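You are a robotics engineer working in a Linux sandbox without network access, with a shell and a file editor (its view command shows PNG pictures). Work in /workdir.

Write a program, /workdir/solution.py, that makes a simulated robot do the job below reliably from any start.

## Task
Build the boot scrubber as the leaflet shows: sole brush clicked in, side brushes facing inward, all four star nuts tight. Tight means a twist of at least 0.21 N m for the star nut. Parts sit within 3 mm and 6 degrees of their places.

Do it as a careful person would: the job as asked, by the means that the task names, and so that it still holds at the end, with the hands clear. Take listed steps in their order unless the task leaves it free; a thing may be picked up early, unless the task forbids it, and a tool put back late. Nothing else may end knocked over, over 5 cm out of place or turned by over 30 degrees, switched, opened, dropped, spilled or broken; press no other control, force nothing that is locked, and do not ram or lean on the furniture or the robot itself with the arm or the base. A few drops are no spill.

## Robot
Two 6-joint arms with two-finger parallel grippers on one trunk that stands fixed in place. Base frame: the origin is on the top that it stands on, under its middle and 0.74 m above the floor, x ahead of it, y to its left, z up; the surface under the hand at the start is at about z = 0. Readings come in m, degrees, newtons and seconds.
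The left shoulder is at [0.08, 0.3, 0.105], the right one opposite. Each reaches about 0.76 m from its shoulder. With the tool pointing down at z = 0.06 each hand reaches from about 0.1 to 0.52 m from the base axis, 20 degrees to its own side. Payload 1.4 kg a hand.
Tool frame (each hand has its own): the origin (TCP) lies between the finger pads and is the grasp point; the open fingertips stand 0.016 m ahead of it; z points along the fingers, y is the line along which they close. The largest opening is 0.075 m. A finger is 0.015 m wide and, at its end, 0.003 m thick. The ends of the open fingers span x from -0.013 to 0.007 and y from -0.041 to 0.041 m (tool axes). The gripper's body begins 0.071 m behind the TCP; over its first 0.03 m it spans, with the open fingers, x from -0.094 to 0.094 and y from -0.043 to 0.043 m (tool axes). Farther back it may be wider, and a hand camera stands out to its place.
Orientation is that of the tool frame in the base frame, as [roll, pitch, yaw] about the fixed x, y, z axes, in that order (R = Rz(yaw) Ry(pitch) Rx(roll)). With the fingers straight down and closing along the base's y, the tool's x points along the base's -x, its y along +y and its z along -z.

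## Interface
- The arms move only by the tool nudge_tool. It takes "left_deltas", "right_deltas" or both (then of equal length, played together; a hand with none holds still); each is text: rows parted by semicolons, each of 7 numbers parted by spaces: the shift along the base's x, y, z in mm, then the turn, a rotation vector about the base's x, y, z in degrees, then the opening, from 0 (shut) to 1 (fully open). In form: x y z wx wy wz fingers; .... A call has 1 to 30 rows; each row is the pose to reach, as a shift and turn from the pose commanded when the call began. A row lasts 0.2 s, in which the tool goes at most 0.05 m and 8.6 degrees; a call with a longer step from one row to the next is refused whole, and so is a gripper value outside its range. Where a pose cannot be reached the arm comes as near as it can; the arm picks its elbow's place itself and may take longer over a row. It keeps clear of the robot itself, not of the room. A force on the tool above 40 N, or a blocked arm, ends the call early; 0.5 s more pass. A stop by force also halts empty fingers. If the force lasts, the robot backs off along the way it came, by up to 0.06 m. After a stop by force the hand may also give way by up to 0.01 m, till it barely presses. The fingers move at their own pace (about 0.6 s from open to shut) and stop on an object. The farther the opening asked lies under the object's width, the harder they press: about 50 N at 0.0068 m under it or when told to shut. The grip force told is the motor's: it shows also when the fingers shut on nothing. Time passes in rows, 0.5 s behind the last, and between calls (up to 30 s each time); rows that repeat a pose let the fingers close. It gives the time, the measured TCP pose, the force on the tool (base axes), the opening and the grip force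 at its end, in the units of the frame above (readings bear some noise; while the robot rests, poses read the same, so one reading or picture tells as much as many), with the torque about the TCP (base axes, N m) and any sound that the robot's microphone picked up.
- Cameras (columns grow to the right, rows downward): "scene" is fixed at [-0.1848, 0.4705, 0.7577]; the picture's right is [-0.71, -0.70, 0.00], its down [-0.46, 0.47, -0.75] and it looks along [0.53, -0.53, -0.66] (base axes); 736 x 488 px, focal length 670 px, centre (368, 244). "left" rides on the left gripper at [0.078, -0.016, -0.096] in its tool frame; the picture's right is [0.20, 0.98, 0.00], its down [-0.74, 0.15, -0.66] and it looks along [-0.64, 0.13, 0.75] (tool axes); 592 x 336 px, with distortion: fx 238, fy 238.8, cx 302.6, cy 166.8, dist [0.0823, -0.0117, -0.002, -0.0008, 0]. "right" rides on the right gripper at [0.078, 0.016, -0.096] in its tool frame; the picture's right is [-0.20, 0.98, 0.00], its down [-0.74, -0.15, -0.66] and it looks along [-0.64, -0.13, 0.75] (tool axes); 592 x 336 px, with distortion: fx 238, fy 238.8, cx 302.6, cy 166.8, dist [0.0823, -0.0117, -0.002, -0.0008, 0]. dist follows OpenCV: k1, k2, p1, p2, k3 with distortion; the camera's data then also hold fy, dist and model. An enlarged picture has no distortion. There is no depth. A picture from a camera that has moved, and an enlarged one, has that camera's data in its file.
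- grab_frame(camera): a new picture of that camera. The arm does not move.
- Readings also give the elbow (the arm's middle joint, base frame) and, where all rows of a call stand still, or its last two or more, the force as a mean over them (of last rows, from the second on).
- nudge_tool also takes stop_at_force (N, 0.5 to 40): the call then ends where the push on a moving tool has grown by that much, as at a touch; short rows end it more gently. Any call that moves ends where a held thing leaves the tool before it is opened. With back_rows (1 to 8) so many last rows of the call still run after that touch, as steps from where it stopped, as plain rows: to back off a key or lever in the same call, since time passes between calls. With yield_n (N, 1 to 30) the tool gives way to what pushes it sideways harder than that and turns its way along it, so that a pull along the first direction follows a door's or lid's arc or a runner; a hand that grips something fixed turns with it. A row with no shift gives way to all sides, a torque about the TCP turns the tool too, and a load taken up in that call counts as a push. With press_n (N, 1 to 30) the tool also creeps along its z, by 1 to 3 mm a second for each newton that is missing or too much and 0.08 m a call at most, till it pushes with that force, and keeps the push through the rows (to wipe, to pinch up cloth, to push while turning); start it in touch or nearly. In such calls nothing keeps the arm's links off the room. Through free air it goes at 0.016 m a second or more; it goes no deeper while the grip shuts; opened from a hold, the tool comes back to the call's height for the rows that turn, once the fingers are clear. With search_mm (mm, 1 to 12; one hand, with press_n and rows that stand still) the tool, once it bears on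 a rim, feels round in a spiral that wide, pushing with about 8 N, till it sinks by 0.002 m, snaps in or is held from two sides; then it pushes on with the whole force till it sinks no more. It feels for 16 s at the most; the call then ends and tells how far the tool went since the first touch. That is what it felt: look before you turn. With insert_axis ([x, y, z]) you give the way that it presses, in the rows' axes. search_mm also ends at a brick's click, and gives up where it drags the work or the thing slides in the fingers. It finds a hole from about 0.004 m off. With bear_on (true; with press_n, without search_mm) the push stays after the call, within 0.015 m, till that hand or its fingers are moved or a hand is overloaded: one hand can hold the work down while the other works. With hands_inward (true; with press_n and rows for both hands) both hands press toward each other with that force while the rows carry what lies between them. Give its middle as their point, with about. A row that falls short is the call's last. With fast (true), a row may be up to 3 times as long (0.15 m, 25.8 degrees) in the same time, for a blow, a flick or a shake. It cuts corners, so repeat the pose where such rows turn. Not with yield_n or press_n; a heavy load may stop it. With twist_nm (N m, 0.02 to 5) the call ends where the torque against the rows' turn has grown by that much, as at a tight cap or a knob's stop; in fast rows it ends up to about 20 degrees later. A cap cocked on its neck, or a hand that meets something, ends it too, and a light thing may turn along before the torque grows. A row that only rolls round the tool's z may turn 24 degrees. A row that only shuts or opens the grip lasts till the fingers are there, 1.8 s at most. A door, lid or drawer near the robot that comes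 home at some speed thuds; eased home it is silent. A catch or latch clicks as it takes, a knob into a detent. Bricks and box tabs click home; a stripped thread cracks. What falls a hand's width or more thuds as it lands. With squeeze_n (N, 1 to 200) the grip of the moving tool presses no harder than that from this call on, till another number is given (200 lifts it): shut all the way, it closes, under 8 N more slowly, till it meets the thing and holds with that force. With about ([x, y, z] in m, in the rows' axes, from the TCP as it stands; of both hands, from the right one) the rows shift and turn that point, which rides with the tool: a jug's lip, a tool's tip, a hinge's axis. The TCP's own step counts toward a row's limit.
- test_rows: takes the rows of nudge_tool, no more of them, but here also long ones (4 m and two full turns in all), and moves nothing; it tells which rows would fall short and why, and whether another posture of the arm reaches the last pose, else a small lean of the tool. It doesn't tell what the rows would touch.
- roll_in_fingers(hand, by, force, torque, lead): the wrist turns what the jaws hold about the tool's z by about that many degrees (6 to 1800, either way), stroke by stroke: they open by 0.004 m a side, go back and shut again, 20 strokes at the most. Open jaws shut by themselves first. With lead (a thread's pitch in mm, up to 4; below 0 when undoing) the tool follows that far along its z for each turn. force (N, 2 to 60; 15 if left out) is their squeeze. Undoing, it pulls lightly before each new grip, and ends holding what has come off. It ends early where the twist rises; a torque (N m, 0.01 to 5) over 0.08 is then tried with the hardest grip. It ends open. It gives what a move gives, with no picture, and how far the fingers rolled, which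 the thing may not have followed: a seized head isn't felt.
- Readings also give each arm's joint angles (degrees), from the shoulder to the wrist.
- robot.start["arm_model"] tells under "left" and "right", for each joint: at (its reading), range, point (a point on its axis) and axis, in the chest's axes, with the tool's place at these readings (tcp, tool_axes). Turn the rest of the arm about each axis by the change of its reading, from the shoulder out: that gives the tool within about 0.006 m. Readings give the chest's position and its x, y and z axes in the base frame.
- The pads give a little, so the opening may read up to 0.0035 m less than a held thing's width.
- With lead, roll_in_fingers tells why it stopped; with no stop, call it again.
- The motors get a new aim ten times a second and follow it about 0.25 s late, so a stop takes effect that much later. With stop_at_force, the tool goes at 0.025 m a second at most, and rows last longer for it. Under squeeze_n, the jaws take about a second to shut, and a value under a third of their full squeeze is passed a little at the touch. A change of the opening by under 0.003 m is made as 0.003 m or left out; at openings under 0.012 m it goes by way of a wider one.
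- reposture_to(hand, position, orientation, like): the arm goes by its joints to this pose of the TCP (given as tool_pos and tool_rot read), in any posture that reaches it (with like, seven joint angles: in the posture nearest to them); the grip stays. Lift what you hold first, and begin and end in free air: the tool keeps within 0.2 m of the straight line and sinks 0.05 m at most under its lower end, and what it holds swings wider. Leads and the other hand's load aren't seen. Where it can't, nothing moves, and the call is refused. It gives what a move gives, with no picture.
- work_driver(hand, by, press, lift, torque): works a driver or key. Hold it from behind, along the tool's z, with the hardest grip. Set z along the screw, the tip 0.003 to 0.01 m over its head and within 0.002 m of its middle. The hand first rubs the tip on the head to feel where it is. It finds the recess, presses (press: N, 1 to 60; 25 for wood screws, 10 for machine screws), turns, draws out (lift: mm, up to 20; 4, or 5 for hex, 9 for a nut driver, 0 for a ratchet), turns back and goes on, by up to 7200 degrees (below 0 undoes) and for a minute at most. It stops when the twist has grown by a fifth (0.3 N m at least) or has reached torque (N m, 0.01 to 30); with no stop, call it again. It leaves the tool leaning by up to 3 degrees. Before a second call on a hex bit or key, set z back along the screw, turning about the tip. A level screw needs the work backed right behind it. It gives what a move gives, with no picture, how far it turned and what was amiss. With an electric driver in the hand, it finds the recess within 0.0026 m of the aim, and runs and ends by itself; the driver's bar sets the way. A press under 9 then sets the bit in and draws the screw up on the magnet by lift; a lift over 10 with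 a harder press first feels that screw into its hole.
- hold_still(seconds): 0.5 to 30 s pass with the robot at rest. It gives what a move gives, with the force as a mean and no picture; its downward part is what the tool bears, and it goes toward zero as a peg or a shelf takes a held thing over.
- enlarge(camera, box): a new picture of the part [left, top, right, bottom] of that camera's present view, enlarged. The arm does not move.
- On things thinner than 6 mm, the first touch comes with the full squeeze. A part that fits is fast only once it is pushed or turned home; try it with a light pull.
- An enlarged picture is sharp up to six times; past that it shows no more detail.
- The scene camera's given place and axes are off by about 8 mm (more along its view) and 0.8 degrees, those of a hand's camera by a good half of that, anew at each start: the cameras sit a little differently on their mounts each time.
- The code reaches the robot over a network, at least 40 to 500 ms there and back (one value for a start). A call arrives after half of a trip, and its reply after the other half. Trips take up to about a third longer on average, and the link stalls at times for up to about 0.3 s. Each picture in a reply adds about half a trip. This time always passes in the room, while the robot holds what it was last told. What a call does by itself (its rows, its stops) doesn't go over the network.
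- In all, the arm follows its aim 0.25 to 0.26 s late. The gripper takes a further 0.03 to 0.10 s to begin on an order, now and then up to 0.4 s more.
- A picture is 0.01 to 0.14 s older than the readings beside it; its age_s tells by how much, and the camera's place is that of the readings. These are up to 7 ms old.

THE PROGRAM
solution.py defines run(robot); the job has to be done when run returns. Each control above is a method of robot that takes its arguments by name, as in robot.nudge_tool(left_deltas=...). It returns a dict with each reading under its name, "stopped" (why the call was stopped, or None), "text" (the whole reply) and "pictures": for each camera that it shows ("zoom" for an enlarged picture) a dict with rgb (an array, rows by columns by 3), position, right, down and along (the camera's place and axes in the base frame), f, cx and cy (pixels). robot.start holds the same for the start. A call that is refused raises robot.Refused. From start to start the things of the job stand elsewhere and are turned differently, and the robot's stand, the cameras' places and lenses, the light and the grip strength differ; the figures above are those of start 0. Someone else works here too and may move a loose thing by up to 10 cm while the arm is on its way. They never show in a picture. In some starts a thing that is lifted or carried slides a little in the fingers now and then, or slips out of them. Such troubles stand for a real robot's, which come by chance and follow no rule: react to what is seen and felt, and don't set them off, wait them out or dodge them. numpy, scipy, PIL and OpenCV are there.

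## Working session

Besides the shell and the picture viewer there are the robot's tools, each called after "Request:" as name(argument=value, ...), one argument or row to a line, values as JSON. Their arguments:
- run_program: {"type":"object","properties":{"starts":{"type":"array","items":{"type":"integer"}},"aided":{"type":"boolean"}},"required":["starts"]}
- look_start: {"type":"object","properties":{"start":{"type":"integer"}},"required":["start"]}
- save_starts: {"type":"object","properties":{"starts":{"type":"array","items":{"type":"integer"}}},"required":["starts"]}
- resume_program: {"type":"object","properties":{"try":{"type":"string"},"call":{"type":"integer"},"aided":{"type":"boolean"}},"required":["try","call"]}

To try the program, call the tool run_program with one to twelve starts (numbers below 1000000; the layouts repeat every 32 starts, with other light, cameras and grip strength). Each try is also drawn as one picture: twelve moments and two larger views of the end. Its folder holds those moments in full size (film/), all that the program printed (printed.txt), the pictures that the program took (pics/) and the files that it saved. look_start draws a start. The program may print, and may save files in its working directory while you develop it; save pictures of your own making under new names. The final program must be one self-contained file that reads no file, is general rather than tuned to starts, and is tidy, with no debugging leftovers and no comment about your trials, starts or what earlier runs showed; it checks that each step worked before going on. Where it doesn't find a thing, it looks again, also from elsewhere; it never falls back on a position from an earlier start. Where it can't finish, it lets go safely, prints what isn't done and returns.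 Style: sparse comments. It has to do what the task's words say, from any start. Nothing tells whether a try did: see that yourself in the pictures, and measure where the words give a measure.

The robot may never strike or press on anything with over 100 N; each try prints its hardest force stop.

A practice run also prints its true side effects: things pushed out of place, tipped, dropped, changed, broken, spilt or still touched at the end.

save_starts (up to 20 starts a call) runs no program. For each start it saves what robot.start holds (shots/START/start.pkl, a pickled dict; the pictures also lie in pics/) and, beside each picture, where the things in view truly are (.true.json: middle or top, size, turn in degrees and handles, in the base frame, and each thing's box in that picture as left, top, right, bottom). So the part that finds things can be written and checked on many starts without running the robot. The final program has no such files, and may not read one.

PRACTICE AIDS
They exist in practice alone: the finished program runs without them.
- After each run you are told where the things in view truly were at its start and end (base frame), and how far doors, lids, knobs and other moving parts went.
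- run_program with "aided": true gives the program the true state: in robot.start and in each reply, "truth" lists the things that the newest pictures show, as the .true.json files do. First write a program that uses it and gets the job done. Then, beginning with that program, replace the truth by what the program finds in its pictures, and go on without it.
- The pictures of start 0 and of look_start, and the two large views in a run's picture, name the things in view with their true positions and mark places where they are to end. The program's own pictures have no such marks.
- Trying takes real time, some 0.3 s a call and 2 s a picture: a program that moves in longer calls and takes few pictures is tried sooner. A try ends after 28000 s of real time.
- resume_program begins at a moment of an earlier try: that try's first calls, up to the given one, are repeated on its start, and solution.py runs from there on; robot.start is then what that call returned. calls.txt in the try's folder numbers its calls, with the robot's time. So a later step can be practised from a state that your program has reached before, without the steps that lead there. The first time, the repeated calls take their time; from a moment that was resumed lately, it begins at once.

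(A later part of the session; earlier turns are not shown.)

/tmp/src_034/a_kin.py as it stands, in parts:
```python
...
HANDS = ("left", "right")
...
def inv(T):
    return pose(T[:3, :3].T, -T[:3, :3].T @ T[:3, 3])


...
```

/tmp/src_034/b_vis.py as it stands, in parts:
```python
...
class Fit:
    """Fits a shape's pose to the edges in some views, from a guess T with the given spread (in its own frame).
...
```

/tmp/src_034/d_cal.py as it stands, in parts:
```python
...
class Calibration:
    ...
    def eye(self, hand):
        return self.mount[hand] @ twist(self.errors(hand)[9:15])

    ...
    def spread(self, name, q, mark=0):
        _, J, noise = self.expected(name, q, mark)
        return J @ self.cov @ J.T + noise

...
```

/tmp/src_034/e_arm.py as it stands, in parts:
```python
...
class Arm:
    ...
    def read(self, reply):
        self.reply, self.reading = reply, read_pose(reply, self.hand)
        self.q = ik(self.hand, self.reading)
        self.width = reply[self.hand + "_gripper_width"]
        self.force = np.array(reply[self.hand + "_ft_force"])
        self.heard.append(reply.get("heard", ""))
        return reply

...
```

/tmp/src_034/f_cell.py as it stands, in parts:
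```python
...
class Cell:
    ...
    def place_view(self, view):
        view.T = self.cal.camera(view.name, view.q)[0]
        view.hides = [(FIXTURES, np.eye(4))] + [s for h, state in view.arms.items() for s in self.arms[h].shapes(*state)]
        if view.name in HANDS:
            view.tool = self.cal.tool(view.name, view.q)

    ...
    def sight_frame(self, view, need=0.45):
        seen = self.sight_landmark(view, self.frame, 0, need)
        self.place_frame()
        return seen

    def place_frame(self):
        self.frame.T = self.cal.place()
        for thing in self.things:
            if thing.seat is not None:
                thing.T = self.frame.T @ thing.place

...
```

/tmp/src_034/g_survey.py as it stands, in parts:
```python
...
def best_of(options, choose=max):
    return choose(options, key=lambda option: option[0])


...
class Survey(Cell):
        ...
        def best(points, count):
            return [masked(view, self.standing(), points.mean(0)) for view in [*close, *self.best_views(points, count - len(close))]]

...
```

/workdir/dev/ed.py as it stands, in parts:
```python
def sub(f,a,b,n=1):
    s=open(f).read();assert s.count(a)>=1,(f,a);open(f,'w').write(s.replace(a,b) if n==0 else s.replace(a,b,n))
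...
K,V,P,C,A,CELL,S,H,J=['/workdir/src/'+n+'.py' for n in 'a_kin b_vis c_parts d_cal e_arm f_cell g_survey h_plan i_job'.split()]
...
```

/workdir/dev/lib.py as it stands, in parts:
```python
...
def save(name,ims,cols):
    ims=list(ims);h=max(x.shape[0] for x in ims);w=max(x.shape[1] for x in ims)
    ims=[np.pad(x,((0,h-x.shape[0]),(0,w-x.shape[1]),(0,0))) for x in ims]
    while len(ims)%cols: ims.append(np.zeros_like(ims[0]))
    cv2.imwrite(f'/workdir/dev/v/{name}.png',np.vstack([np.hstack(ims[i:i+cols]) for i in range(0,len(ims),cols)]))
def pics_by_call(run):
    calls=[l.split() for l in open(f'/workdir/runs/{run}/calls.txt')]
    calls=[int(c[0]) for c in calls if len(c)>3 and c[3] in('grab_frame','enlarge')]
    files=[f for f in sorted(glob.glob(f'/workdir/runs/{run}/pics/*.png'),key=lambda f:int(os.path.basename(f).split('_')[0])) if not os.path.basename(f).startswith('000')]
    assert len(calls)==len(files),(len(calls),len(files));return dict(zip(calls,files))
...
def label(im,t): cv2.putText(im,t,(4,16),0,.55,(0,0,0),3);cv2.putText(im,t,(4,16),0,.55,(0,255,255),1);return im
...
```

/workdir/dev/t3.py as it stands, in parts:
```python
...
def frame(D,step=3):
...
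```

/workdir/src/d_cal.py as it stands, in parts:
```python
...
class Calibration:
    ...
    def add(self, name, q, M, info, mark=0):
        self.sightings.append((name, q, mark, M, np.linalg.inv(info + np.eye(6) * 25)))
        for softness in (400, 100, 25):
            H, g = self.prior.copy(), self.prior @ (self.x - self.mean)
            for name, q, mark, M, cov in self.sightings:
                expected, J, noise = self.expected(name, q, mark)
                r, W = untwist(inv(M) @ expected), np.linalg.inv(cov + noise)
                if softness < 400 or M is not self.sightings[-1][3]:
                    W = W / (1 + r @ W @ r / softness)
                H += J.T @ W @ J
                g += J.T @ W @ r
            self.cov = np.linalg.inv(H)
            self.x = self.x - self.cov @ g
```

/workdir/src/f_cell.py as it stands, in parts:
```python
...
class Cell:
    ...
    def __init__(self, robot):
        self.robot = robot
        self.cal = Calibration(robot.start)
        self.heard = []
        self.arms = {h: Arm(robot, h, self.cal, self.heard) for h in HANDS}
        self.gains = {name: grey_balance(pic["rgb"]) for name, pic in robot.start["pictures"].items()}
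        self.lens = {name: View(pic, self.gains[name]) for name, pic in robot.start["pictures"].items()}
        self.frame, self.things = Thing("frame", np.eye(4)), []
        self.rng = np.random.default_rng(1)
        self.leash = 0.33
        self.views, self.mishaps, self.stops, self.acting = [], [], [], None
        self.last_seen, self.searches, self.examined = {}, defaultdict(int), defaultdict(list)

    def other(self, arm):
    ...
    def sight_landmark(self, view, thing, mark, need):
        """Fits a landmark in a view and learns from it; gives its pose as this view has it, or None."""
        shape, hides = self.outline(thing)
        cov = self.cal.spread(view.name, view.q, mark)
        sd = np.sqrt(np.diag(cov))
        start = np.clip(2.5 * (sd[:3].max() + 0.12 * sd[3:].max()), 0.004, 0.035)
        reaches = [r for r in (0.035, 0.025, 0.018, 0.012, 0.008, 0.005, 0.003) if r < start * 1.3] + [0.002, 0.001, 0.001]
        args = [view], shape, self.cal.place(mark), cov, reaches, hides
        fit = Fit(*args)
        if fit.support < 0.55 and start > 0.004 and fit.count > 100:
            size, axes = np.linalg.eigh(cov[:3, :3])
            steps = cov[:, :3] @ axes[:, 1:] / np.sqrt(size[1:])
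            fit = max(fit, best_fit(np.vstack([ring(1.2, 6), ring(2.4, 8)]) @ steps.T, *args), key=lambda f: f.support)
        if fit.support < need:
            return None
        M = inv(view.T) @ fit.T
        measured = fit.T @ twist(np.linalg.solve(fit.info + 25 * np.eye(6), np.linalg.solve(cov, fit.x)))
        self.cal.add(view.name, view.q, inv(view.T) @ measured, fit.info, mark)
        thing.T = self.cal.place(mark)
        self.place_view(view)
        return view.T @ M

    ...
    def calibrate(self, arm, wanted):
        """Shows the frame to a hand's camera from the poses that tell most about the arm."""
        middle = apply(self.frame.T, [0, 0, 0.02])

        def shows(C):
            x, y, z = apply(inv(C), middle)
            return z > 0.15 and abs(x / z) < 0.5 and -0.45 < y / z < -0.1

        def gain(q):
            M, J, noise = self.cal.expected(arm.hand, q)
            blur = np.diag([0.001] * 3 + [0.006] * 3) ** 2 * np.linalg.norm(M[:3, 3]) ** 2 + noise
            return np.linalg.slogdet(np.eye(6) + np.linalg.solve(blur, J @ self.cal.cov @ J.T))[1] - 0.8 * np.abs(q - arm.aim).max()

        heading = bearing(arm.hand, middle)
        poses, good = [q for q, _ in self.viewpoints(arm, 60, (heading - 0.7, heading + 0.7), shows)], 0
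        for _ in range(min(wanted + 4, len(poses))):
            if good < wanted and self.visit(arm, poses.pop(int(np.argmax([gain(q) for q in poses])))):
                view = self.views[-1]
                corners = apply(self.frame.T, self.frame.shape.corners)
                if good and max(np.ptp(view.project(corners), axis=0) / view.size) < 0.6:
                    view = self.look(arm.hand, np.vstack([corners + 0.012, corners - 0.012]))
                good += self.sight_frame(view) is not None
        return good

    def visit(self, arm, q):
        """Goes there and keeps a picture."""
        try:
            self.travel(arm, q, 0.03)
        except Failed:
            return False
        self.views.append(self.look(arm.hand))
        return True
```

```bash
cd /workdir && grep -E "^[0-9]+\|[0-9]+ (cal|find_frame|fingers|LEAFLET|TROUBLE|MISFIT|PLAN|SEATED|STEP)|REJECTED| frame |seat [0-9] off" runs/034_start193/out.txt | sed -E 's/ sd \[[^]]*\]//; s/ +/ /g' | cut -c1-170 | head -110
```

```text
3|5 fingers left sup 0.96 [ 2.56 0.42 4.35 -0.16 -0.05 0.08]
6|11 fingers right sup 0.97 [-5.54 3.56 -3.55 -0.2 -0.11 -0.1 ]
8|11 find_frame scene True [0.34, 0.18, 0.81, 0.16]
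10|20 frame left sup 0.61 607 x [-20.56 -28.71 -10.29 -3.55 -0.19 -0.65] 
12|22 frame left sup 0.48 855 x [-1.97 -3.24 -2.74 -0.48 -0.28 0.28] 
14|28 frame left sup 0.32 710 x [-1.42 0.33 0.85 0.11 0.15 0.1 ] REJECTED
17|32 frame left sup 0.20 719 x [ 2.13 -0.55 -0.94 -0.08 -0.14 -0.11] REJECTED
19|35 frame left sup 0.36 782 x [-2.2 -1.57 0. -0.11 0.08 0.07] REJECTED
21|38 frame left sup 0.39 819 x [-2.38 -1.27 0.35 0.05 0.29 0.25] 
21|38 cal left [ -0.59 0.51 0.19 -3.67 -0.89 -3.02 -11.6 -1.26 -0.51 0. -0.1 -0.76 0.12 0.01 0.01 0.95 1.84 -0.2 -0.85] frame [302. -24.77 180.3 ] cpu 5.8
31|58 frame right sup 0.78 738 x [ 3.36 -7.46 -5.18 1.16 -2.45 0.45] 
33|62 frame right sup 0.73 694 x [-1.85 1.36 -0.06 0.01 0.07 -0.02] 
35|68 frame right sup 0.78 667 x [ 0.1 -0.99 0.73 -0.16 0.01 0. ] 
35|68 cal right [ -0.17 0.02 0.04 -2.73 -0.4 -0.2 -8.18 -10.05 -0.23 -0.02 0.02 0.1 -0.02 -0.03 -0.01 0.88 1.72 -0.05 -0.76] frame [309.27 -18.8 180.66] cpu 1.0
43|81 frame scene sup 0.69 759 x [-0.03 -0.01 -0.04 0.01 0.01 -0. ] 
50|81 LEAFLET True 1 cpu 13.7
52|107 frame left sup 0.55 474 x [ 1.44 0.3 0.38 -0.01 0.01 0.1 ] 
54|111 frame left sup 0.51 620 x [-3.29 -1.38 1.13 -0.07 0.17 0.19] 
56|116 frame left sup 0.55 513 x [-0.04 -1.89 -1.37 -0.24 -0.12 0.18] 
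58|119 frame left sup 0.54 494 x [ 1.33 -1.53 -1.08 -0.39 -0.1 -0.09] 
58|119 cal left [-0.05 0.5 -0.66 -2.56 -1.17 -2.68 -5.81 1.67 -5.89 -0.05 -0.05 -0.42 0.07 0.01 0.03 0.41 1.34 -0.38 -0.84] frame [308.46 -18.3 180.62] cpu 3.0
69|143 frame right sup 0.78 611 x [-0.04 -1.52 0.55 -0.33 0.04 0.04] 
71|145 frame right sup 0.78 726 x [ 0.19 0.55 -0.59 -0.03 -0.06 -0.06] 
73|147 frame right sup 0.78 691 x [-0.88 0.25 0.26 -0.04 0.09 -0.1 ] 
76|150 frame right sup 0.77 809 x [-1.08 -0.68 0.82 -0.09 0.12 -0.04] 
76|150 cal right [-0.2 0.29 -0.37 -2.26 -0.47 -0.28 -9.15 -9.06 -1.28 -0.02 0.05 -0.05 -0.08 -0.06 -0.04 1.07 1.34 -0.03 -0.83] frame [308.45 -18.42 180.62] cpu 1.2
85|170 STEP fetch cpu 79
85|170 PLAN sole brush [229.4 184.82 23. ] tilt 0 seat 0 left cost 0.8 lean 10 skew 0 open 75 cpu 0.1
94|217 STEP deliver cpu 80
97|222 frame left sup 0.59 191 x [ 1.82 -0.6 -0.45 -0.07 -0.15 -0.14] 
100|228 frame left sup 0.48 165 x [ 0.1 0.4 0.63 0.08 0.03 -0.06] 
104|236 frame left sup 0.49 164 x [ 0.02 0.42 0.19 0.06 0.04 -0.05] 
115|256 frame left sup 0.41 205 x [-1. -0.41 0.06 0.02 0.07 0.08] REJECTED
115|256 seat 0 off [-1.5 1.35 0.41]
115|256 MISFIT sole brush 2.1
115|256 STEP press_home cpu 83
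130|293 TROUBLE the sole brush doesn't click in
133|295 frame scene sup 0.70 615 x [-0.06 -0.08 0. 0. 0.02 0.05] 
133|295 STEP fetch cpu 84
133|295 PLAN sole brush [308.53 -32.51 39.3 ] tilt 0 seat 0 right cost 1.2 lean 10 skew 0 open 75 cpu 0.1
143|315 STEP deliver cpu 85
143|315 STEP set_aside cpu 85
149|334 STEP fetch cpu 87
149|334 PLAN sole brush [ 342. -438. 23.] tilt 0 seat 0 right cost 0.7 lean 10 skew 0 open 75 cpu 0.0
160|355 STEP deliver cpu 88
163|360 frame right sup 0.81 281 x [-0.46 0.43 0.12 0. 0.01 -0.05] 
168|373 frame right sup 0.79 177 x [-0.18 1.11 -0.25 0.05 -0.01 -0.1 ] 
173|384 frame right sup 0.77 189 x [ 0.68 -0.33 -0.14 0.03 0.01 0.14] 
183|399 frame right sup 0.79 240 x [-0.98 0.94 -0.11 0.04 0.03 -0.2 ] 
183|399 seat 0 off [ 0.24 -0.97 1.49]
183|399 MISFIT sole brush 1.8
183|399 STEP press_home cpu 91
192|421 STEP fetch cpu 91
192|421 PLAN scraper bar [498.57 284.56 31.61] tilt 0 seat 0 left cost 4.2 lean 20 skew 8 open 29 cpu 0.4
206|454 STEP deliver cpu 93
209|458 frame left sup 0.46 353 x [-0.38 0.4 0.19 0.04 0.05 -0.01] 
213|468 frame left sup 0.41 348 x [-0.66 0.39 0.45 0.06 0.05 -0.01] REJECTED
216|472 frame left sup 0.41 350 x [-0.31 0.87 0.5 0.06 0.07 -0. ] REJECTED
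220|485 TROUBLE the scraper bar doesn't go in
223|487 frame scene sup 0.61 387 x [ 0.57 -0.59 -0.02 0. 0. 0.12] 
223|487 STEP deliver cpu 96
226|490 frame left sup 0.48 367 x [-0.67 -0.01 0.33 0.02 0.1 0.01] 
229|496 frame left sup 0.44 346 x [-0.58 0.74 0.54 0.07 0.06 -0.02] 
233|504 frame left sup 0.40 352 x [-0.66 -0.03 0.33 0.07 0.06 0.08] REJECTED
236|508 frame left sup 0.45 353 x [-0.32 0.46 0.37 0.08 0.04 0.04] 
245|527 frame left sup 0.39 441 x [-0.17 0.03 0.09 0.03 0. 0.12] REJECTED
245|527 seat 0 off [-0.13 1.49 -1.44]
245|527 MISFIT scraper bar 2.1
245|527 STEP fetch cpu 99
245|527 PLAN sleeve [ 511.83 -271.89 27.77] tilt 0 seat 1 right cost 1.3 lean 40 skew 0 open 42 cpu 3.3
259|557 STEP deliver cpu 104
262|561 frame right sup 0.83 185 x [-0.42 0.01 0.21 -0.01 0.04 0.03] 
265|567 frame right sup 0.77 78 x [-0.32 0.23 0.22 -0.01 0.04 -0.01] 
273|586 frame right sup 0.65 169 x [0.18 0. 0.07 0. 0.01 0.11] 
273|586 seat 1 off [-0.94 -0.56 0.73]
273|586 MISFIT sleeve 1.3
273|586 STEP fetch cpu 106
273|586 PLAN sleeve [132.74 -86.4 18.2 ] tilt 0 seat 3 left cost 1.3 lean 40 skew 0 open 42 cpu 2.8
290|624 STEP deliver cpu 110
293|628 frame left sup 0.37 197 x [ 0.08 -0.14 -0.23 -0.02 -0.04 -0.01] REJECTED
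294|628 frame scene sup 0.59 690 x [-0.05 -0.15 -0.09 0.01 -0.01 -0.12] 
297|634 frame left sup 0.29 123 x [-0.14 -0.22 -0.09 -0.02 -0. 0.02] REJECTED
310|674 frame left sup 0.36 243 x [-1.13 0.14 0.32 0.04 0.05 0.34] REJECTED
310|674 seat 3 off [0.1 0.01 2.53]
310|674 MISFIT sleeve 2.5
310|674 STEP fetch cpu 113
310|674 PLAN sleeve [433.17 158.47 19.18] tilt 0 seat 0 left cost 1.3 lean 40 skew 0 open 42 cpu 1.8
323|701 STEP deliver cpu 116
326|705 frame left sup 0.55 251 x [-0.63 0.05 0.12 0.02 0.02 0.18] 
331|718 frame left sup 0.45 224 x [ 0.2 -0.11 0.05 0. -0.01 -0.02] 
336|728 frame left sup 0.48 224 x [-0.2 -0.42 -0.12 -0.03 0. 0.07] 
348|765 frame left sup 0.48 359 x [-0.2 0.65 0.41 0.02 0.03 0.17] 
348|765 seat 0 off [0.7 0.69 0.63]
348|765 MISFIT sleeve 1.2
348|765 STEP fetch cpu 119
348|765 PLAN sleeve [ 333.35 -177.52 18.8 ] tilt 0 seat 2 right cost 1.4 lean 40 skew 0 open 42 cpu 0.9
360|789 STEP deliver cpu 121
363|794 frame right sup 0.48 377 x [ 0.26 -0.51 0.22 -0.04 0.01 0.03] 
367|803 frame right sup 0.41 318 x [-0.69 0.45 0.22 -0.02 0.04 -0.16] REJECTED
371|810 frame right sup 0.45 325 x [-0.2 -0.23 0.27 -0.04 0.03 -0.05] 
376|821 frame right sup 0.43 319 x [ 0.09 -0.36 0.11 -0.03 0.02 0.03] 
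381|832 frame right sup 0.43 339 x [-0.15 -0.18 0.28 -0.04 0.03 -0.04] 
388|846 frame right sup 0.65 357 x [-0.56 0.28 0.12 0.01 0.03 -0.25] 
388|846 seat 2 off [ 0.62 0.13 -0.95]
388|846 MISFIT sleeve 1.1
388|846 STEP fetch cpu 126
388|846 PLAN side brush [324.1 386.33 22. ] tilt 0 seat 1 left cost 1.0 lean 20 skew 0 open 75 cpu 0.1
398|869 STEP deliver cpu 127
401|876 frame left sup 0.39 138 x [ 0.19 -0.19 -0.07 -0.01 -0.02 0.01] REJECTED
402|876 frame scene sup 0.52 622 x [ 0.35 -0.06 -0.03 0. 0. -0.1 ] 
```

```bash
cd /workdir && for r in runs/03[134]_* runs/028_*; do printf "%s " $(basename $r); awk -F'[| ]+' '/STEP fetch/{exit} / frame (left|right|scene) sup/{printf "%s%s ", substr($4,1,1), $6} /find_frame/{printf "[%s:%s] ", substr($4,1,1), substr($5,1,1)}' $r/out.txt | sed 's/0\././g'; echo; done
```

```text
031_start163 [s:T] l.74 l.70 l.79 r.77 r.73 r.71 s.63 l.71 l.73 l.71 l.70 r.75 r.73 r.77 r.78 
031_start166 [s:T] l.78 l.75 l.71 r.74 r.68 r.77 s.82 l.78 l.81 l.80 l.60 r.72 r.71 r.73 r.68 
031_start167 [s:T] l.73 l.78 l.69 r.78 r.81 r.75 s.71 l.76 l.66 l.65 l.68 r.64 r.83 r.80 r.77 
031_start171 [s:T] l.78 l.80 l.65 r.74 r.76 r.70 s.70 l.70 l.72 l.72 l.70 r.66 r.67 r.70 r.74 
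031_start173 [s:T] l.76 l.76 l.71 r.77 r.79 r.63 s.69 l.64 l.72 l.76 l.72 r.73 r.75 r.78 r.78 
031_start174 [s:T] l.72 l.72 l.71 r.79 r.81 r.79 s.83 l.74 l.74 l.76 l.77 r.75 r.75 r.77 r.74 
031_start176 [s:T] l.61 l.74 l.72 r.75 r.74 r.73 s.80 l.74 l.72 l.72 l.67 r.75 r.76 r.74 r.76 
031_start182 [s:T] l.74 l.76 l.75 r.66 r.72 r.74 s.81 l.79 l.75 l.76 l.77 r.61 r.69 r.71 r.56 
031_start183 [s:T] l.72 l.70 l.66 r.59 r.56 r.50 s.83 l.71 l.75 l.65 l.73 r.59 r.65 r.58 r.57 
031_start184 [s:T] l.72 l.72 l.73 r.77 r.74 r.73 s.78 l.73 l.73 l.69 l.71 r.64 r.75 r.72 r.71 
031_start190 [s:T] l.80 l.75 l.80 r.74 r.71 r.81 s.79 l.75 l.75 l.74 l.80 r.69 r.66 r.75 r.68 
031_start191 [s:T] l.81 l.74 l.69 r.70 r.74 r.72 s.79 l.69 l.80 l.74 l.75 r.74 r.77 r.76 r.76 
033_start131 [s:T] l.72 l.68 l.78 r.78 r.77 r.67 s.73 l.72 l.73 l.71 l.61 r.74 r.74 r.78 r.73 
033_start135 [s:T] l.72 l.77 l.69 r.76 r.75 r.77 s.83 l.74 l.73 l.75 l.61 r.77 r.78 r.79 r.70 
033_start164 [s:T] l.70 l.74 l.73 r.66 r.76 r.67 s.83 l.67 l.83 l.73 l.76 r.70 r.70 r.69 r.75 
033_start171 [s:T] l.78 l.80 l.65 r.73 r.75 r.70 s.70 l.68 l.72 l.72 l.69 r.73 r.72 r.72 r.73 
033_start190 [s:T] l.79 l.75 l.78 r.68 r.77 r.68 s.79 l.75 l.78 l.77 l.70 r.76 r.76 r.76 r.74 
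033_start36 [s:T] l.72 l.76 l.77 r.70 r.70 r.75 s.81 l.74 l.77 l.78 l.75 r.76 r.75 r.75 r.81 
034_start192 [s:T] l.62 l.78 l.74 r.78 r.75 r.83 s.62 l.80 l.76 l.73 l.74 r.72 r.72 r.74 r.78 
034_start193 [s:T] l.61 l.48 l.32 l.20 l.36 l.39 r.78 r.73 r.78 s.69 l.55 l.51 l.55 l.54 r.78 r.78 r.78 r.77 
034_start194 [s:T] l.78 l.71 l.76 r.79 r.77 r.65 s.82 l.77 l.75 l.73 l.73 r.62 r.67 r.76 r.76 
034_start195 [s:T] l.77 l.69 l.81 r.79 r.78 r.74 s.74 l.82 l.81 l.72 l.82 r.75 r.71 r.79 r.81 
034_start197 [s:T] l.77 l.79 l.77 r.80 r.67 r.70 s.73 l.66 l.78 l.75 l.72 r.58 r.74 r.73 r.72 
034_start198 [s:T] l.79 l.74 l.70 r.80 r.77 r.71 s.73 l.76 l.78 l.77 l.74 r.74 r.76 r.80 r.78 
034_start199 [s:T] l.76 l.71 l.81 r.65 r.74 r.67 s.72 l.83 l.76 l.78 l.76 r.61 r.73 r.76 r.73 
034_start200 [s:T] l.63 l.78 l.76 r.80 r.80 r.73 s.75 l.77 l.72 l.74 l.74 r.80 r.74 r.77 r.67 
034_start201 [s:F] [l:T] l.75 l.67 l.75 r.75 r.80 r.69 s.41 l.74 l.72 l.72 l.76 r.78 r.74 r.77 r.76 
034_start202 [s:F] [l:F] [s:F] [r:T] l.75 l.75 l.77 r.78 r.64 r.71 s.64 l.75 l.69 l.62 l.74 r.69 r.74 r.78 r.71 
034_start203 [s:F] [l:F] [s:F] [r:T] l.25 l.66 l.69 r.20 r.15 r.15 r.18 r.20 r.23 r.15 s.25 l.71 l.72 l.72 l.67 r.14 r.10 r.20 r.26 r.13 r.18 r.20 r.20 
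034_start204 [s:T] l.71 l.71 l.73 r.73 r.76 r.76 s.79 l.74 l.69 l.72 l.73 r.73 r.73 r.77 r.72 
028_start130 [s:T] l.71 l.72 l.79 r.78 r.78 r.62 s.81 l.76 l.66 l.73 l.70 r.79 r.68 r.73 r.74 
028_start133 [s:T] l.82 l.77 l.71 r.80 r.77 r.75 s.78 l.71 l.72 l.77 l.75 r.71 r.79 r.78 r.82 
028_start137 [s:T] l.82 l.76 l.71 r.16 r.73 r.72 s.69 l.76 l.71 l.76 l.73 r.65 r.74 r.72 r.63 
028_start138 [s:T] l.74 l.70 l.67 r.71 r.73 r.73 s.82 l.72 l.75 l.72 l.72 r.74 r.75 r.76 r.71 
028_start145 [s:T] l.09 l.73 l.75 r.79 r.74 r.64 s.80 l.76 l.73 l.74 l.69 r.72 r.80 r.70 r.78 
028_start146 [s:T] l.72 l.67 l.63 r.76 r.72 r.76 s.60 l.70 l.66 l.74 l.68 r.63 r.71 r.62 r.68 
028_start148 [s:T] l.75 l.77 l.82 r.78 r.68 r.72 s.70 l.79 l.79 l.75 l.64 r.72 r.74 r.68 r.66 
028_start149 [s:T] l.68 l.70 l.76 r.73 r.75 r.77 s.78 l.73 l.74 l.71 l.72 r.77 r.78 r.78 r.80 
028_start150 [s:T] l.73 l.73 l.73 r.76 r.73 r.73 s.82 l.74 l.73 l.72 l.75 r.75 r.69 r.79 r.82 
028_start153 [s:T] l.71 l.70 l.78 r.78 r.78 r.74 s.78 l.61 l.74 l.72 l.67 r.78 r.76 r.78 r.69 
028_start154 [s:T] l.79 l.76 l.78 r.76 r.77 r.71 s.79 l.80 l.82 l.84 l.72 r.75 r.70 r.73 r.84 
028_start158 [s:T] l.79 l.81 l.74 r.76 r.76 r.84 s.83 l.76 l.75 l.72 l.74 r.72 r.68 r.71 r.75 
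```

```bash
cd /workdir && cat dev/lib.py dev/mont.py; ls runs/034_start193/o | head -12; ls runs/034_start203/o | head -8; python3 dev/mont.py m 2 800 runs/034_start193/o/010_frame.jpg runs/034_start193/o/017_frame.jpg runs/034_start203/o/016_frame.jpg runs/034_start203/o/029_frame.jpg
```

```text
import json,glob,pickle,os,sys,time
for _f in sorted(glob.glob('/workdir/src/*.py')): exec(compile(open(_f).read(),_f,'exec'))
np.set_printoptions(precision=2,suppress=True,linewidth=200)
def v6(T): x=untwist(T);return np.r_[x[:3]*1000,x[3:]/DEG]
def loadpic(f):
    p=json.load(open(f[:-4]+'.json'));p['rgb']=cv2.imread(f)[:,:,::-1].copy();return p
def start_of(n): return pickle.load(open(f'/workdir/shots/{n}/start.pkl','rb'))
def truth_of(n): return json.load(open(f'/workdir/shots/{n%32}/pics/000_scene.true.json'))['things']
def draw(view,items,scale=1.5,im=None,colour=(0,0,255)):
    if im is None: im=cv2.resize(view.rgb[:,:,::-1],None,fx=scale,fy=scale,interpolation=cv2.INTER_CUBIC)
    for shape,T,*h in items:
        e=edge_profiles(view,shape,T,3,h[0] if h else ())
        for u in ([] if e is None else e['uv']):
            u=np.round((u+.5)*scale-.5).astype(int);im[u[1]:u[1]+2,u[0]:u[0]+2]=colour
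    return im
def save(name,ims,cols):
    ims=list(ims);h=max(x.shape[0] for x in ims);w=max(x.shape[1] for x in ims)
    ims=[np.pad(x,((0,h-x.shape[0]),(0,w-x.shape[1]),(0,0))) for x in ims]
    while len(ims)%cols: ims.append(np.zeros_like(ims[0]))
    cv2.imwrite(f'/workdir/dev/v/{name}.png',np.vstack([np.hstack(ims[i:i+cols]) for i in range(0,len(ims),cols)]))
def pics_by_call(run):
    calls=[l.split() for l in open(f'/workdir/runs/{run}/calls.txt')]
    calls=[int(c[0]) for c in calls if len(c)>3 and c[3] in('grab_frame','enlarge')]
    files=[f for f in sorted(glob.glob(f'/workdir/runs/{run}/pics/*.png'),key=lambda f:int(os.path.basename(f).split('_')[0])) if not os.path.basename(f).startswith('000')]
    assert len(calls)==len(files),(len(calls),len(files));return dict(zip(calls,files))
def gains_of(run): return {h:grey_balance(loadpic(f'/workdir/runs/{run}/pics/000_{h}.png')['rgb']) for h in('left','right','scene')}
def label(im,t): cv2.putText(im,t,(4,16),0,.55,(0,0,0),3);cv2.putText(im,t,(4,16),0,.55,(0,255,255),1);return im
NAMES={'scrubber frame':'frame','spacer sleeve':'sleeve','star nut':'nut','slotted stand':'stand','long peg board':'board'}
def upgrade(c):
    if len(c['x'])==43:
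        c=dict(c);keep=np.r_[0:26,28:45];x=np.zeros(47);x[keep]=c['x'];cov=np.eye(47)*1e-6;cov[np.ix_(keep,keep)]=c['cov'];c.update(x=x,mean=x.copy(),cov=cov,prior=np.linalg.inv(cov),sightings=[])
    return c
def load_job(run,which=-1):
    f=sorted(glob.glob(f'/workdir/runs/{run}/state_*.pkl'),key=lambda f:int(f.split('_')[-1][:-4]))[which] if which<1 else f'/workdir/runs/{run}/state_{which}.pkl'
    d=pickle.load(open(f,'rb'));n=int(run.split('start')[1])
    class R:
        start=start_of(n%32);Refused=KeyError
    R.start['pictures']={h:loadpic(f'/workdir/runs/{run}/pics/000_{h}.png') for h in('left','right','scene')}
    job=Job(R);job.cal.__dict__.update(upgrade(d['cal']));job.frame.T=d['frame'];job.n=n;job.leash=d['leash'];job.pics=pics_by_call(run)
    for t in d['things']: job.things.append(Thing(t['kind'],t['T']));job.things[-1].__dict__.update(t);job.things[-1].tight=t.get('tight',t.get('checked'))
    for h,a in job.arms.items(): a.__dict__.update(d['arms'][h]);a.held=None if a.held is None else job.things[a.held];a.q=a.aim
    for v in d['views']:
        view=View(loadpic(job.pics[v['call']]),job.gains[v['name']]);view.__dict__.update(v);job.place_view(view);job.expose(view);job.views.append(view)
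    return job
def true_things(job):
    tr=truth_of(job.n);f=[t for t in tr if t['name']=='scrubber frame'][0];d=job.frame.T[:2,3]-f['centre'][:2];out=[]
    for t in tr:
        k=NAMES.get(t['name'],t['name']);T=pose(rz(t['yaw']*DEG),[*(t['centre'][:2]+d),t['foot_top_z'][0]])
        out.append(Thing(k,T@mm(0,-96.5,0) if k=='leaflet' else T));out[-1].tilt=t['tilt'];out[-1].centre=np.r_[t['centre'][:2]+d,t['centre'][2]]
    return out
RUNS21=[os.path.basename(r) for r in sorted(glob.glob('/workdir/runs/021_*'))]
def recal(job,verbose=False):
    fresh=Calibration(job.robot.start);fresh.mount=job.cal.mount;fresh.x[:3]=job.cal.x[:3]
    for k in(18,37): fresh.cov[k:k+6,k:k+6]=np.diag(np.r_[0.0002, 0.0002, 0.0006, [0.08 * DEG] * 3] ** 2)
    fresh.settle();job.cal.__dict__.update(fresh.__dict__);job.frame.T=job.cal.place();res=[]
    for v in sorted(job.views,key=lambda v:v.name!='scene'):
        job.place_view(v)
        if sightliness(v,apply(job.frame.T,[[x,y,.016] for x in(-.1,0,.1) for y in(-.1,0,.1)])).astype(bool).sum()>5: res.append(v.name[0]+'-+'[job.sight_frame(v) is not None])
    for v in job.views: job.place_view(v)
    if verbose: print(' '.join(res))
def cached(run):
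    job=load_job(run);f=f'/tmp/cal_{run}.pkl'
    if not os.path.exists(f): recal(job,True);pickle.dump(job.cal.__dict__,open(f,'wb'))
    job.cal.__dict__.update(pickle.load(open(f,'rb')));job.frame.T=job.cal.place()
    for v in job.views: job.place_view(v)
    return job

def tied(run):
    job=cached(run);job.things=[Thing(*t) for t in pickle.load(open(f'/tmp/big_{run}.pkl','rb'))];f=f'/tmp/tie_{run}.pkl'
    if not os.path.exists(f):
        t=time.time();job.tie_views();print('tie %.1fs'%(time.time()-t));pickle.dump((job.cal.__dict__,[t.T for t in job.things]),open(f,'wb'))
    d,Ts=pickle.load(open(f,'rb'));job.cal.__dict__.update(d);job.frame.T=job.cal.place()
    for t,T in zip(job.things,Ts): t.T=T
    for v in job.views: job.place_view(v)
    return job
import sys,cv2,numpy as np
# usage: mont.py out cols width files...
out,cols,w=sys.argv[1],int(sys.argv[2]),int(sys.argv[3])
ims=[]
for f in sys.argv[4:]:
    im=cv2.imread(f); im=cv2.resize(im,(w,int(round(im.shape[0]*w/im.shape[1]))),interpolation=cv2.INTER_AREA if w<im.shape[1] else cv2.INTER_CUBIC)
    cv2.putText(im,f.split('/')[-1][:-4],(3,12),0,.45,(0,255,255),1); ims.append(im)
while len(ims)%cols: ims.append(np.zeros_like(ims[-1]))
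rows=[]
for i in range(0,len(ims),cols):
    h=max(x.shape[0] for x in ims[i:i+cols])
    rows.append(np.hstack([np.pad(x,((0,h-x.shape[0]),(0,0),(0,0))) for x in ims[i:i+cols]]))
cv2.imwrite('/workdir/dev/v/'+out+'.png',np.vstack(rows))
010_frame.jpg
012_frame.jpg
014_frame.jpg
017_frame.jpg
019_frame.jpg
021_frame.jpg
031_frame.jpg
033_frame.jpg
035_frame.jpg
043_frame.jpg
052_frame.jpg
054_frame.jpg
016_frame.jpg
018_frame.jpg
020_frame.jpg
029_frame.jpg
031_frame.jpg
033_frame.jpg
035_frame.jpg
037_frame.jpg
```

View /workdir/dev/v/m.png

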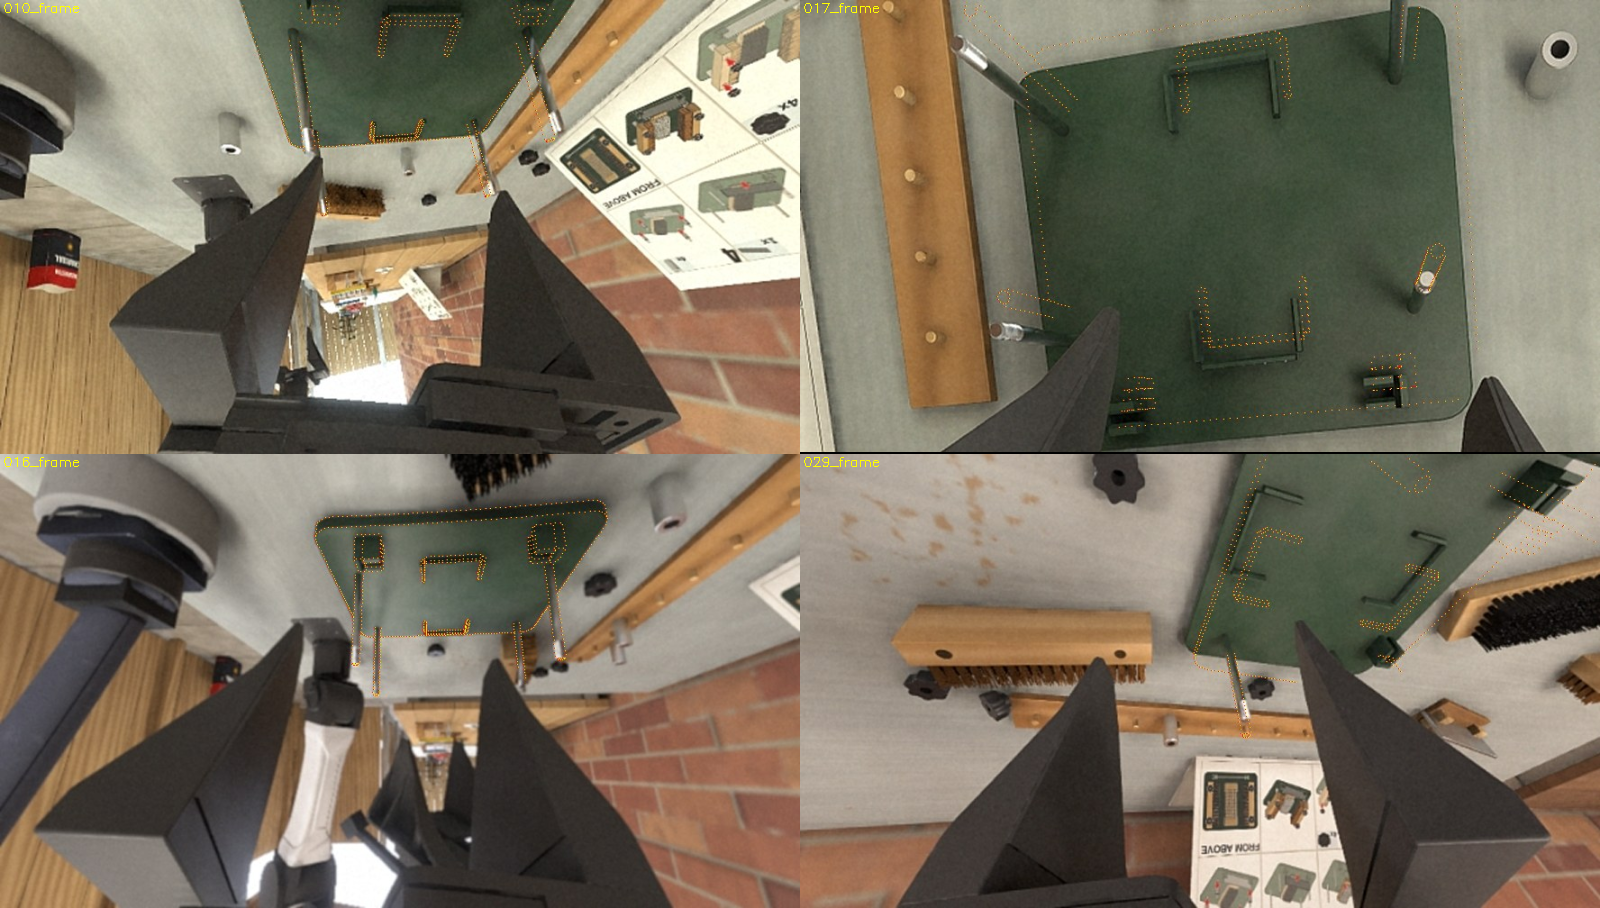

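```bash
cd /workdir && cat > /tmp/a.py <<'E'
exec(open('/workdir/dev/lib.py').read())
ims=[]
for run,cs in (('034_start203',(7,9,13)),('034_start202',(7,9,13))):
    p=pics_by_call(run)
    for c in cs:
        c=min(p,key=lambda k:abs(k-c));ims.append(label(cv2.resize(cv2.imread(p[c]),(560,350)),'%s %d'%(run,c)))
save('m',ims,3)
E
python3 /tmp/a.py; grep -h find_frame runs/034_start20[123]/out.txt
```

```text
7|11 find_frame scene False [0.97, 0.97, 0.97, 0.97]
9|17 find_frame left True [0.34, 0.3, 0.75, 0.3]
7|12 find_frame scene False [0.94, 0.94, 0.94, 0.33]
9|19 find_frame left False [0.28, 0.24, 0.31, 0.35]
10|19 find_frame scene False [0.28, 0.24, 0.31, 0.35]
13|31 find_frame right True [0.38, 0.35, 0.74, 0.31]
7|11 find_frame scene False [0.94, 0.94, 0.58, 0.58]
9|18 find_frame left False [0.46, 0.44, 0.4, 0.32]
10|18 find_frame scene False [0.46, 0.44, 0.4, 0.32]
13|31 find_frame right True [0.35, 0.53, 0.44, 0.32]
```

View /workdir/dev/v/m.png

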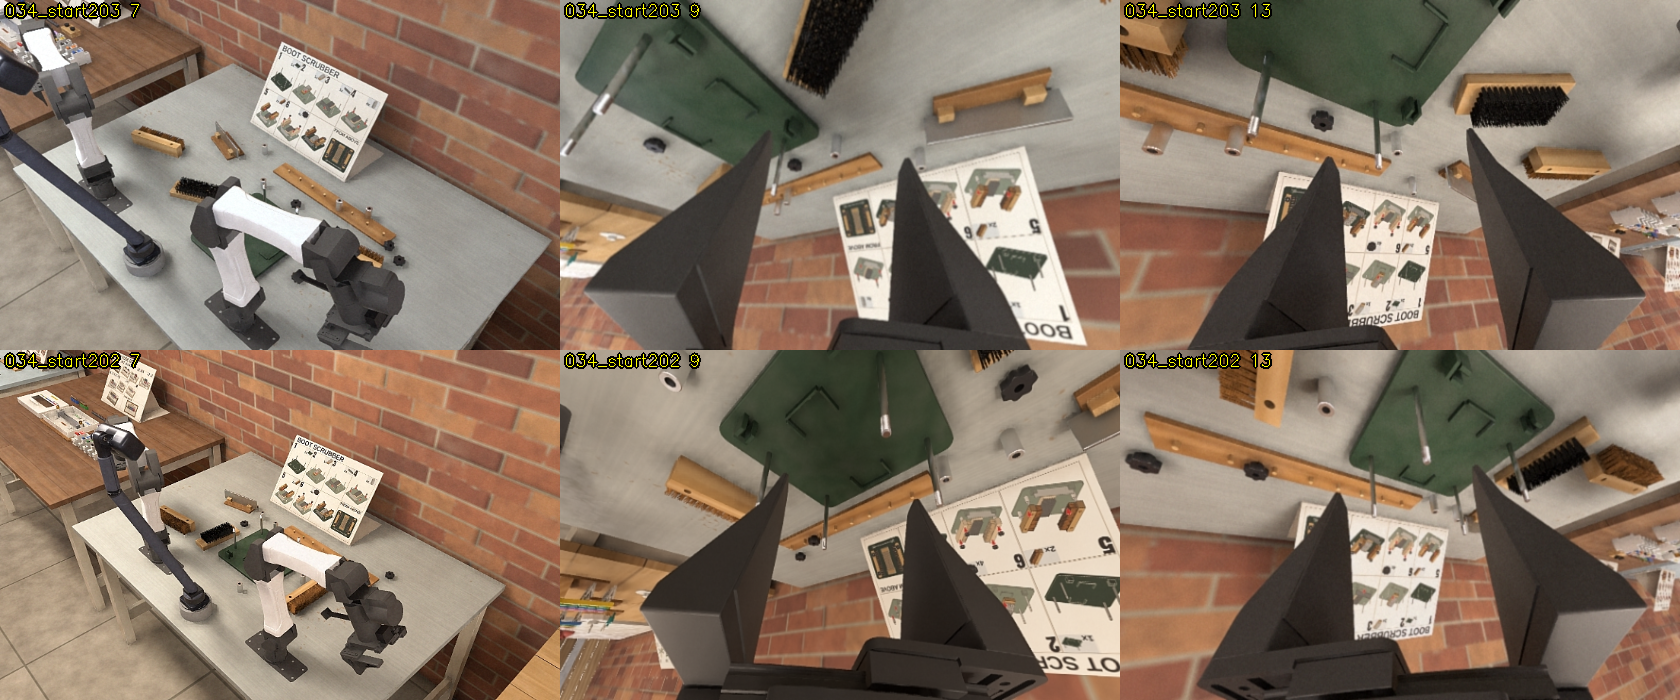

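```bash
cd /workdir
cat > /tmp/e.py <<'E'
exec(open('/workdir/dev/ed.py').read())
sub(C,'''        self.sightings.append((name, q, mark, M, np.linalg.inv(info + np.eye(6) * 25)))
        for softness''','''        self.sightings = [*self.sightings, (name, q, mark, M, np.linalg.inv(info + np.eye(6) * 25))]
        self.solve(M)

    def forget(self, hand):
        """Drops what a hand's camera has seen since the last settling."""
        k = np.arange(len(self.x)) - self.SLOT[hand]
        self.sightings, self.x = [s for s in self.sightings if s[0] != hand], np.where((k >= 0) & (k < 19), self.mean, self.x)
        self.solve()

    def solve(self, newest=None):
        for softness''')
sub(C,'''M is not self.sightings[-1][3]:''','''M is not newest:''')
sub(CELL,'''        self.views, self.mishaps, self.stops, self.acting = [], [], [], None
''','''        self.views, self.mishaps, self.stops, self.acting = [], [], [], None
        self.frame_views = {h: [] for h in HANDS}
''')
sub(CELL,'''        if fit.support < 0.55 and start > 0.004 and fit.count > 100:''','''        if fit.support < (0.7 if start > 0.02 else 0.55) and start > 0.004 and fit.count > 100:''')
sub(CELL,'''                good += self.sight_frame(view) is not None
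        return good
''','''                good += self.sight_frame(view) is not None
                self.frame_views[arm.hand].append(view)
        self.reconcile(arm.hand, self.frame_views[arm.hand])

    def agreement(self, views):
        """How well the frame fits these views with the calibration as it is."""
        self.place_frame()
        for view in views:
            self.place_view(view)
        return sum(Fit([view], self.frame.shape, self.frame.T, self.cal.spread(view.name, view.q), [0.002, 0.001, 0.001]).support
                   for view in views) / max(len(views), 1)

    def reconcile(self, hand, views):
        """One wrong fit can spoil an arm's calibration. Begins it anew from each view in turn, and keeps what suits them all best."""
        options = [(self.agreement(views), dict(vars(self.cal)))]
        for k in range(len(views)):
            if best_of(options)[0] < 0.66:
                self.cal.forget(hand)
                for view in views[-1 - k:] + views[:-1 - k]:
                    self.place_view(view)
                    self.sight_frame(view, 0.5)
                options.append((self.agreement(views), dict(vars(self.cal))))
        vars(self.cal).update(best_of(options)[1])
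        self.agreement(views)
''')
E
python3 /tmp/e.py; cat dev/ed.py; grep -n "calibrate(" src/*.py dev/hooks.py
```

```text
def sub(f,a,b,n=1):
    s=open(f).read();assert s.count(a)>=1,(f,a);open(f,'w').write(s.replace(a,b) if n==0 else s.replace(a,b,n))
def cut(f,a,b,new):
    s=open(f).read();i=s.index(a);j=s.index(b,i+1) if b else len(s);open(f,'w').write(s[:i]+new+s[j:])
K,V,P,C,A,CELL,S,H,J=['/workdir/src/'+n+'.py' for n in 'a_kin b_vis c_parts d_cal e_arm f_cell g_survey h_plan i_job'.split()]
HOOKS='/workdir/dev/hooks.py'
Z='/workdir/src/fz_tumbled.py'
src/f_cell.py:255:    def calibrate(self, arm, wanted):
src/g_survey.py:477:                self.calibrate(arm, 3)
src/g_survey.py:489:            self.calibrate(arm, 4)
```

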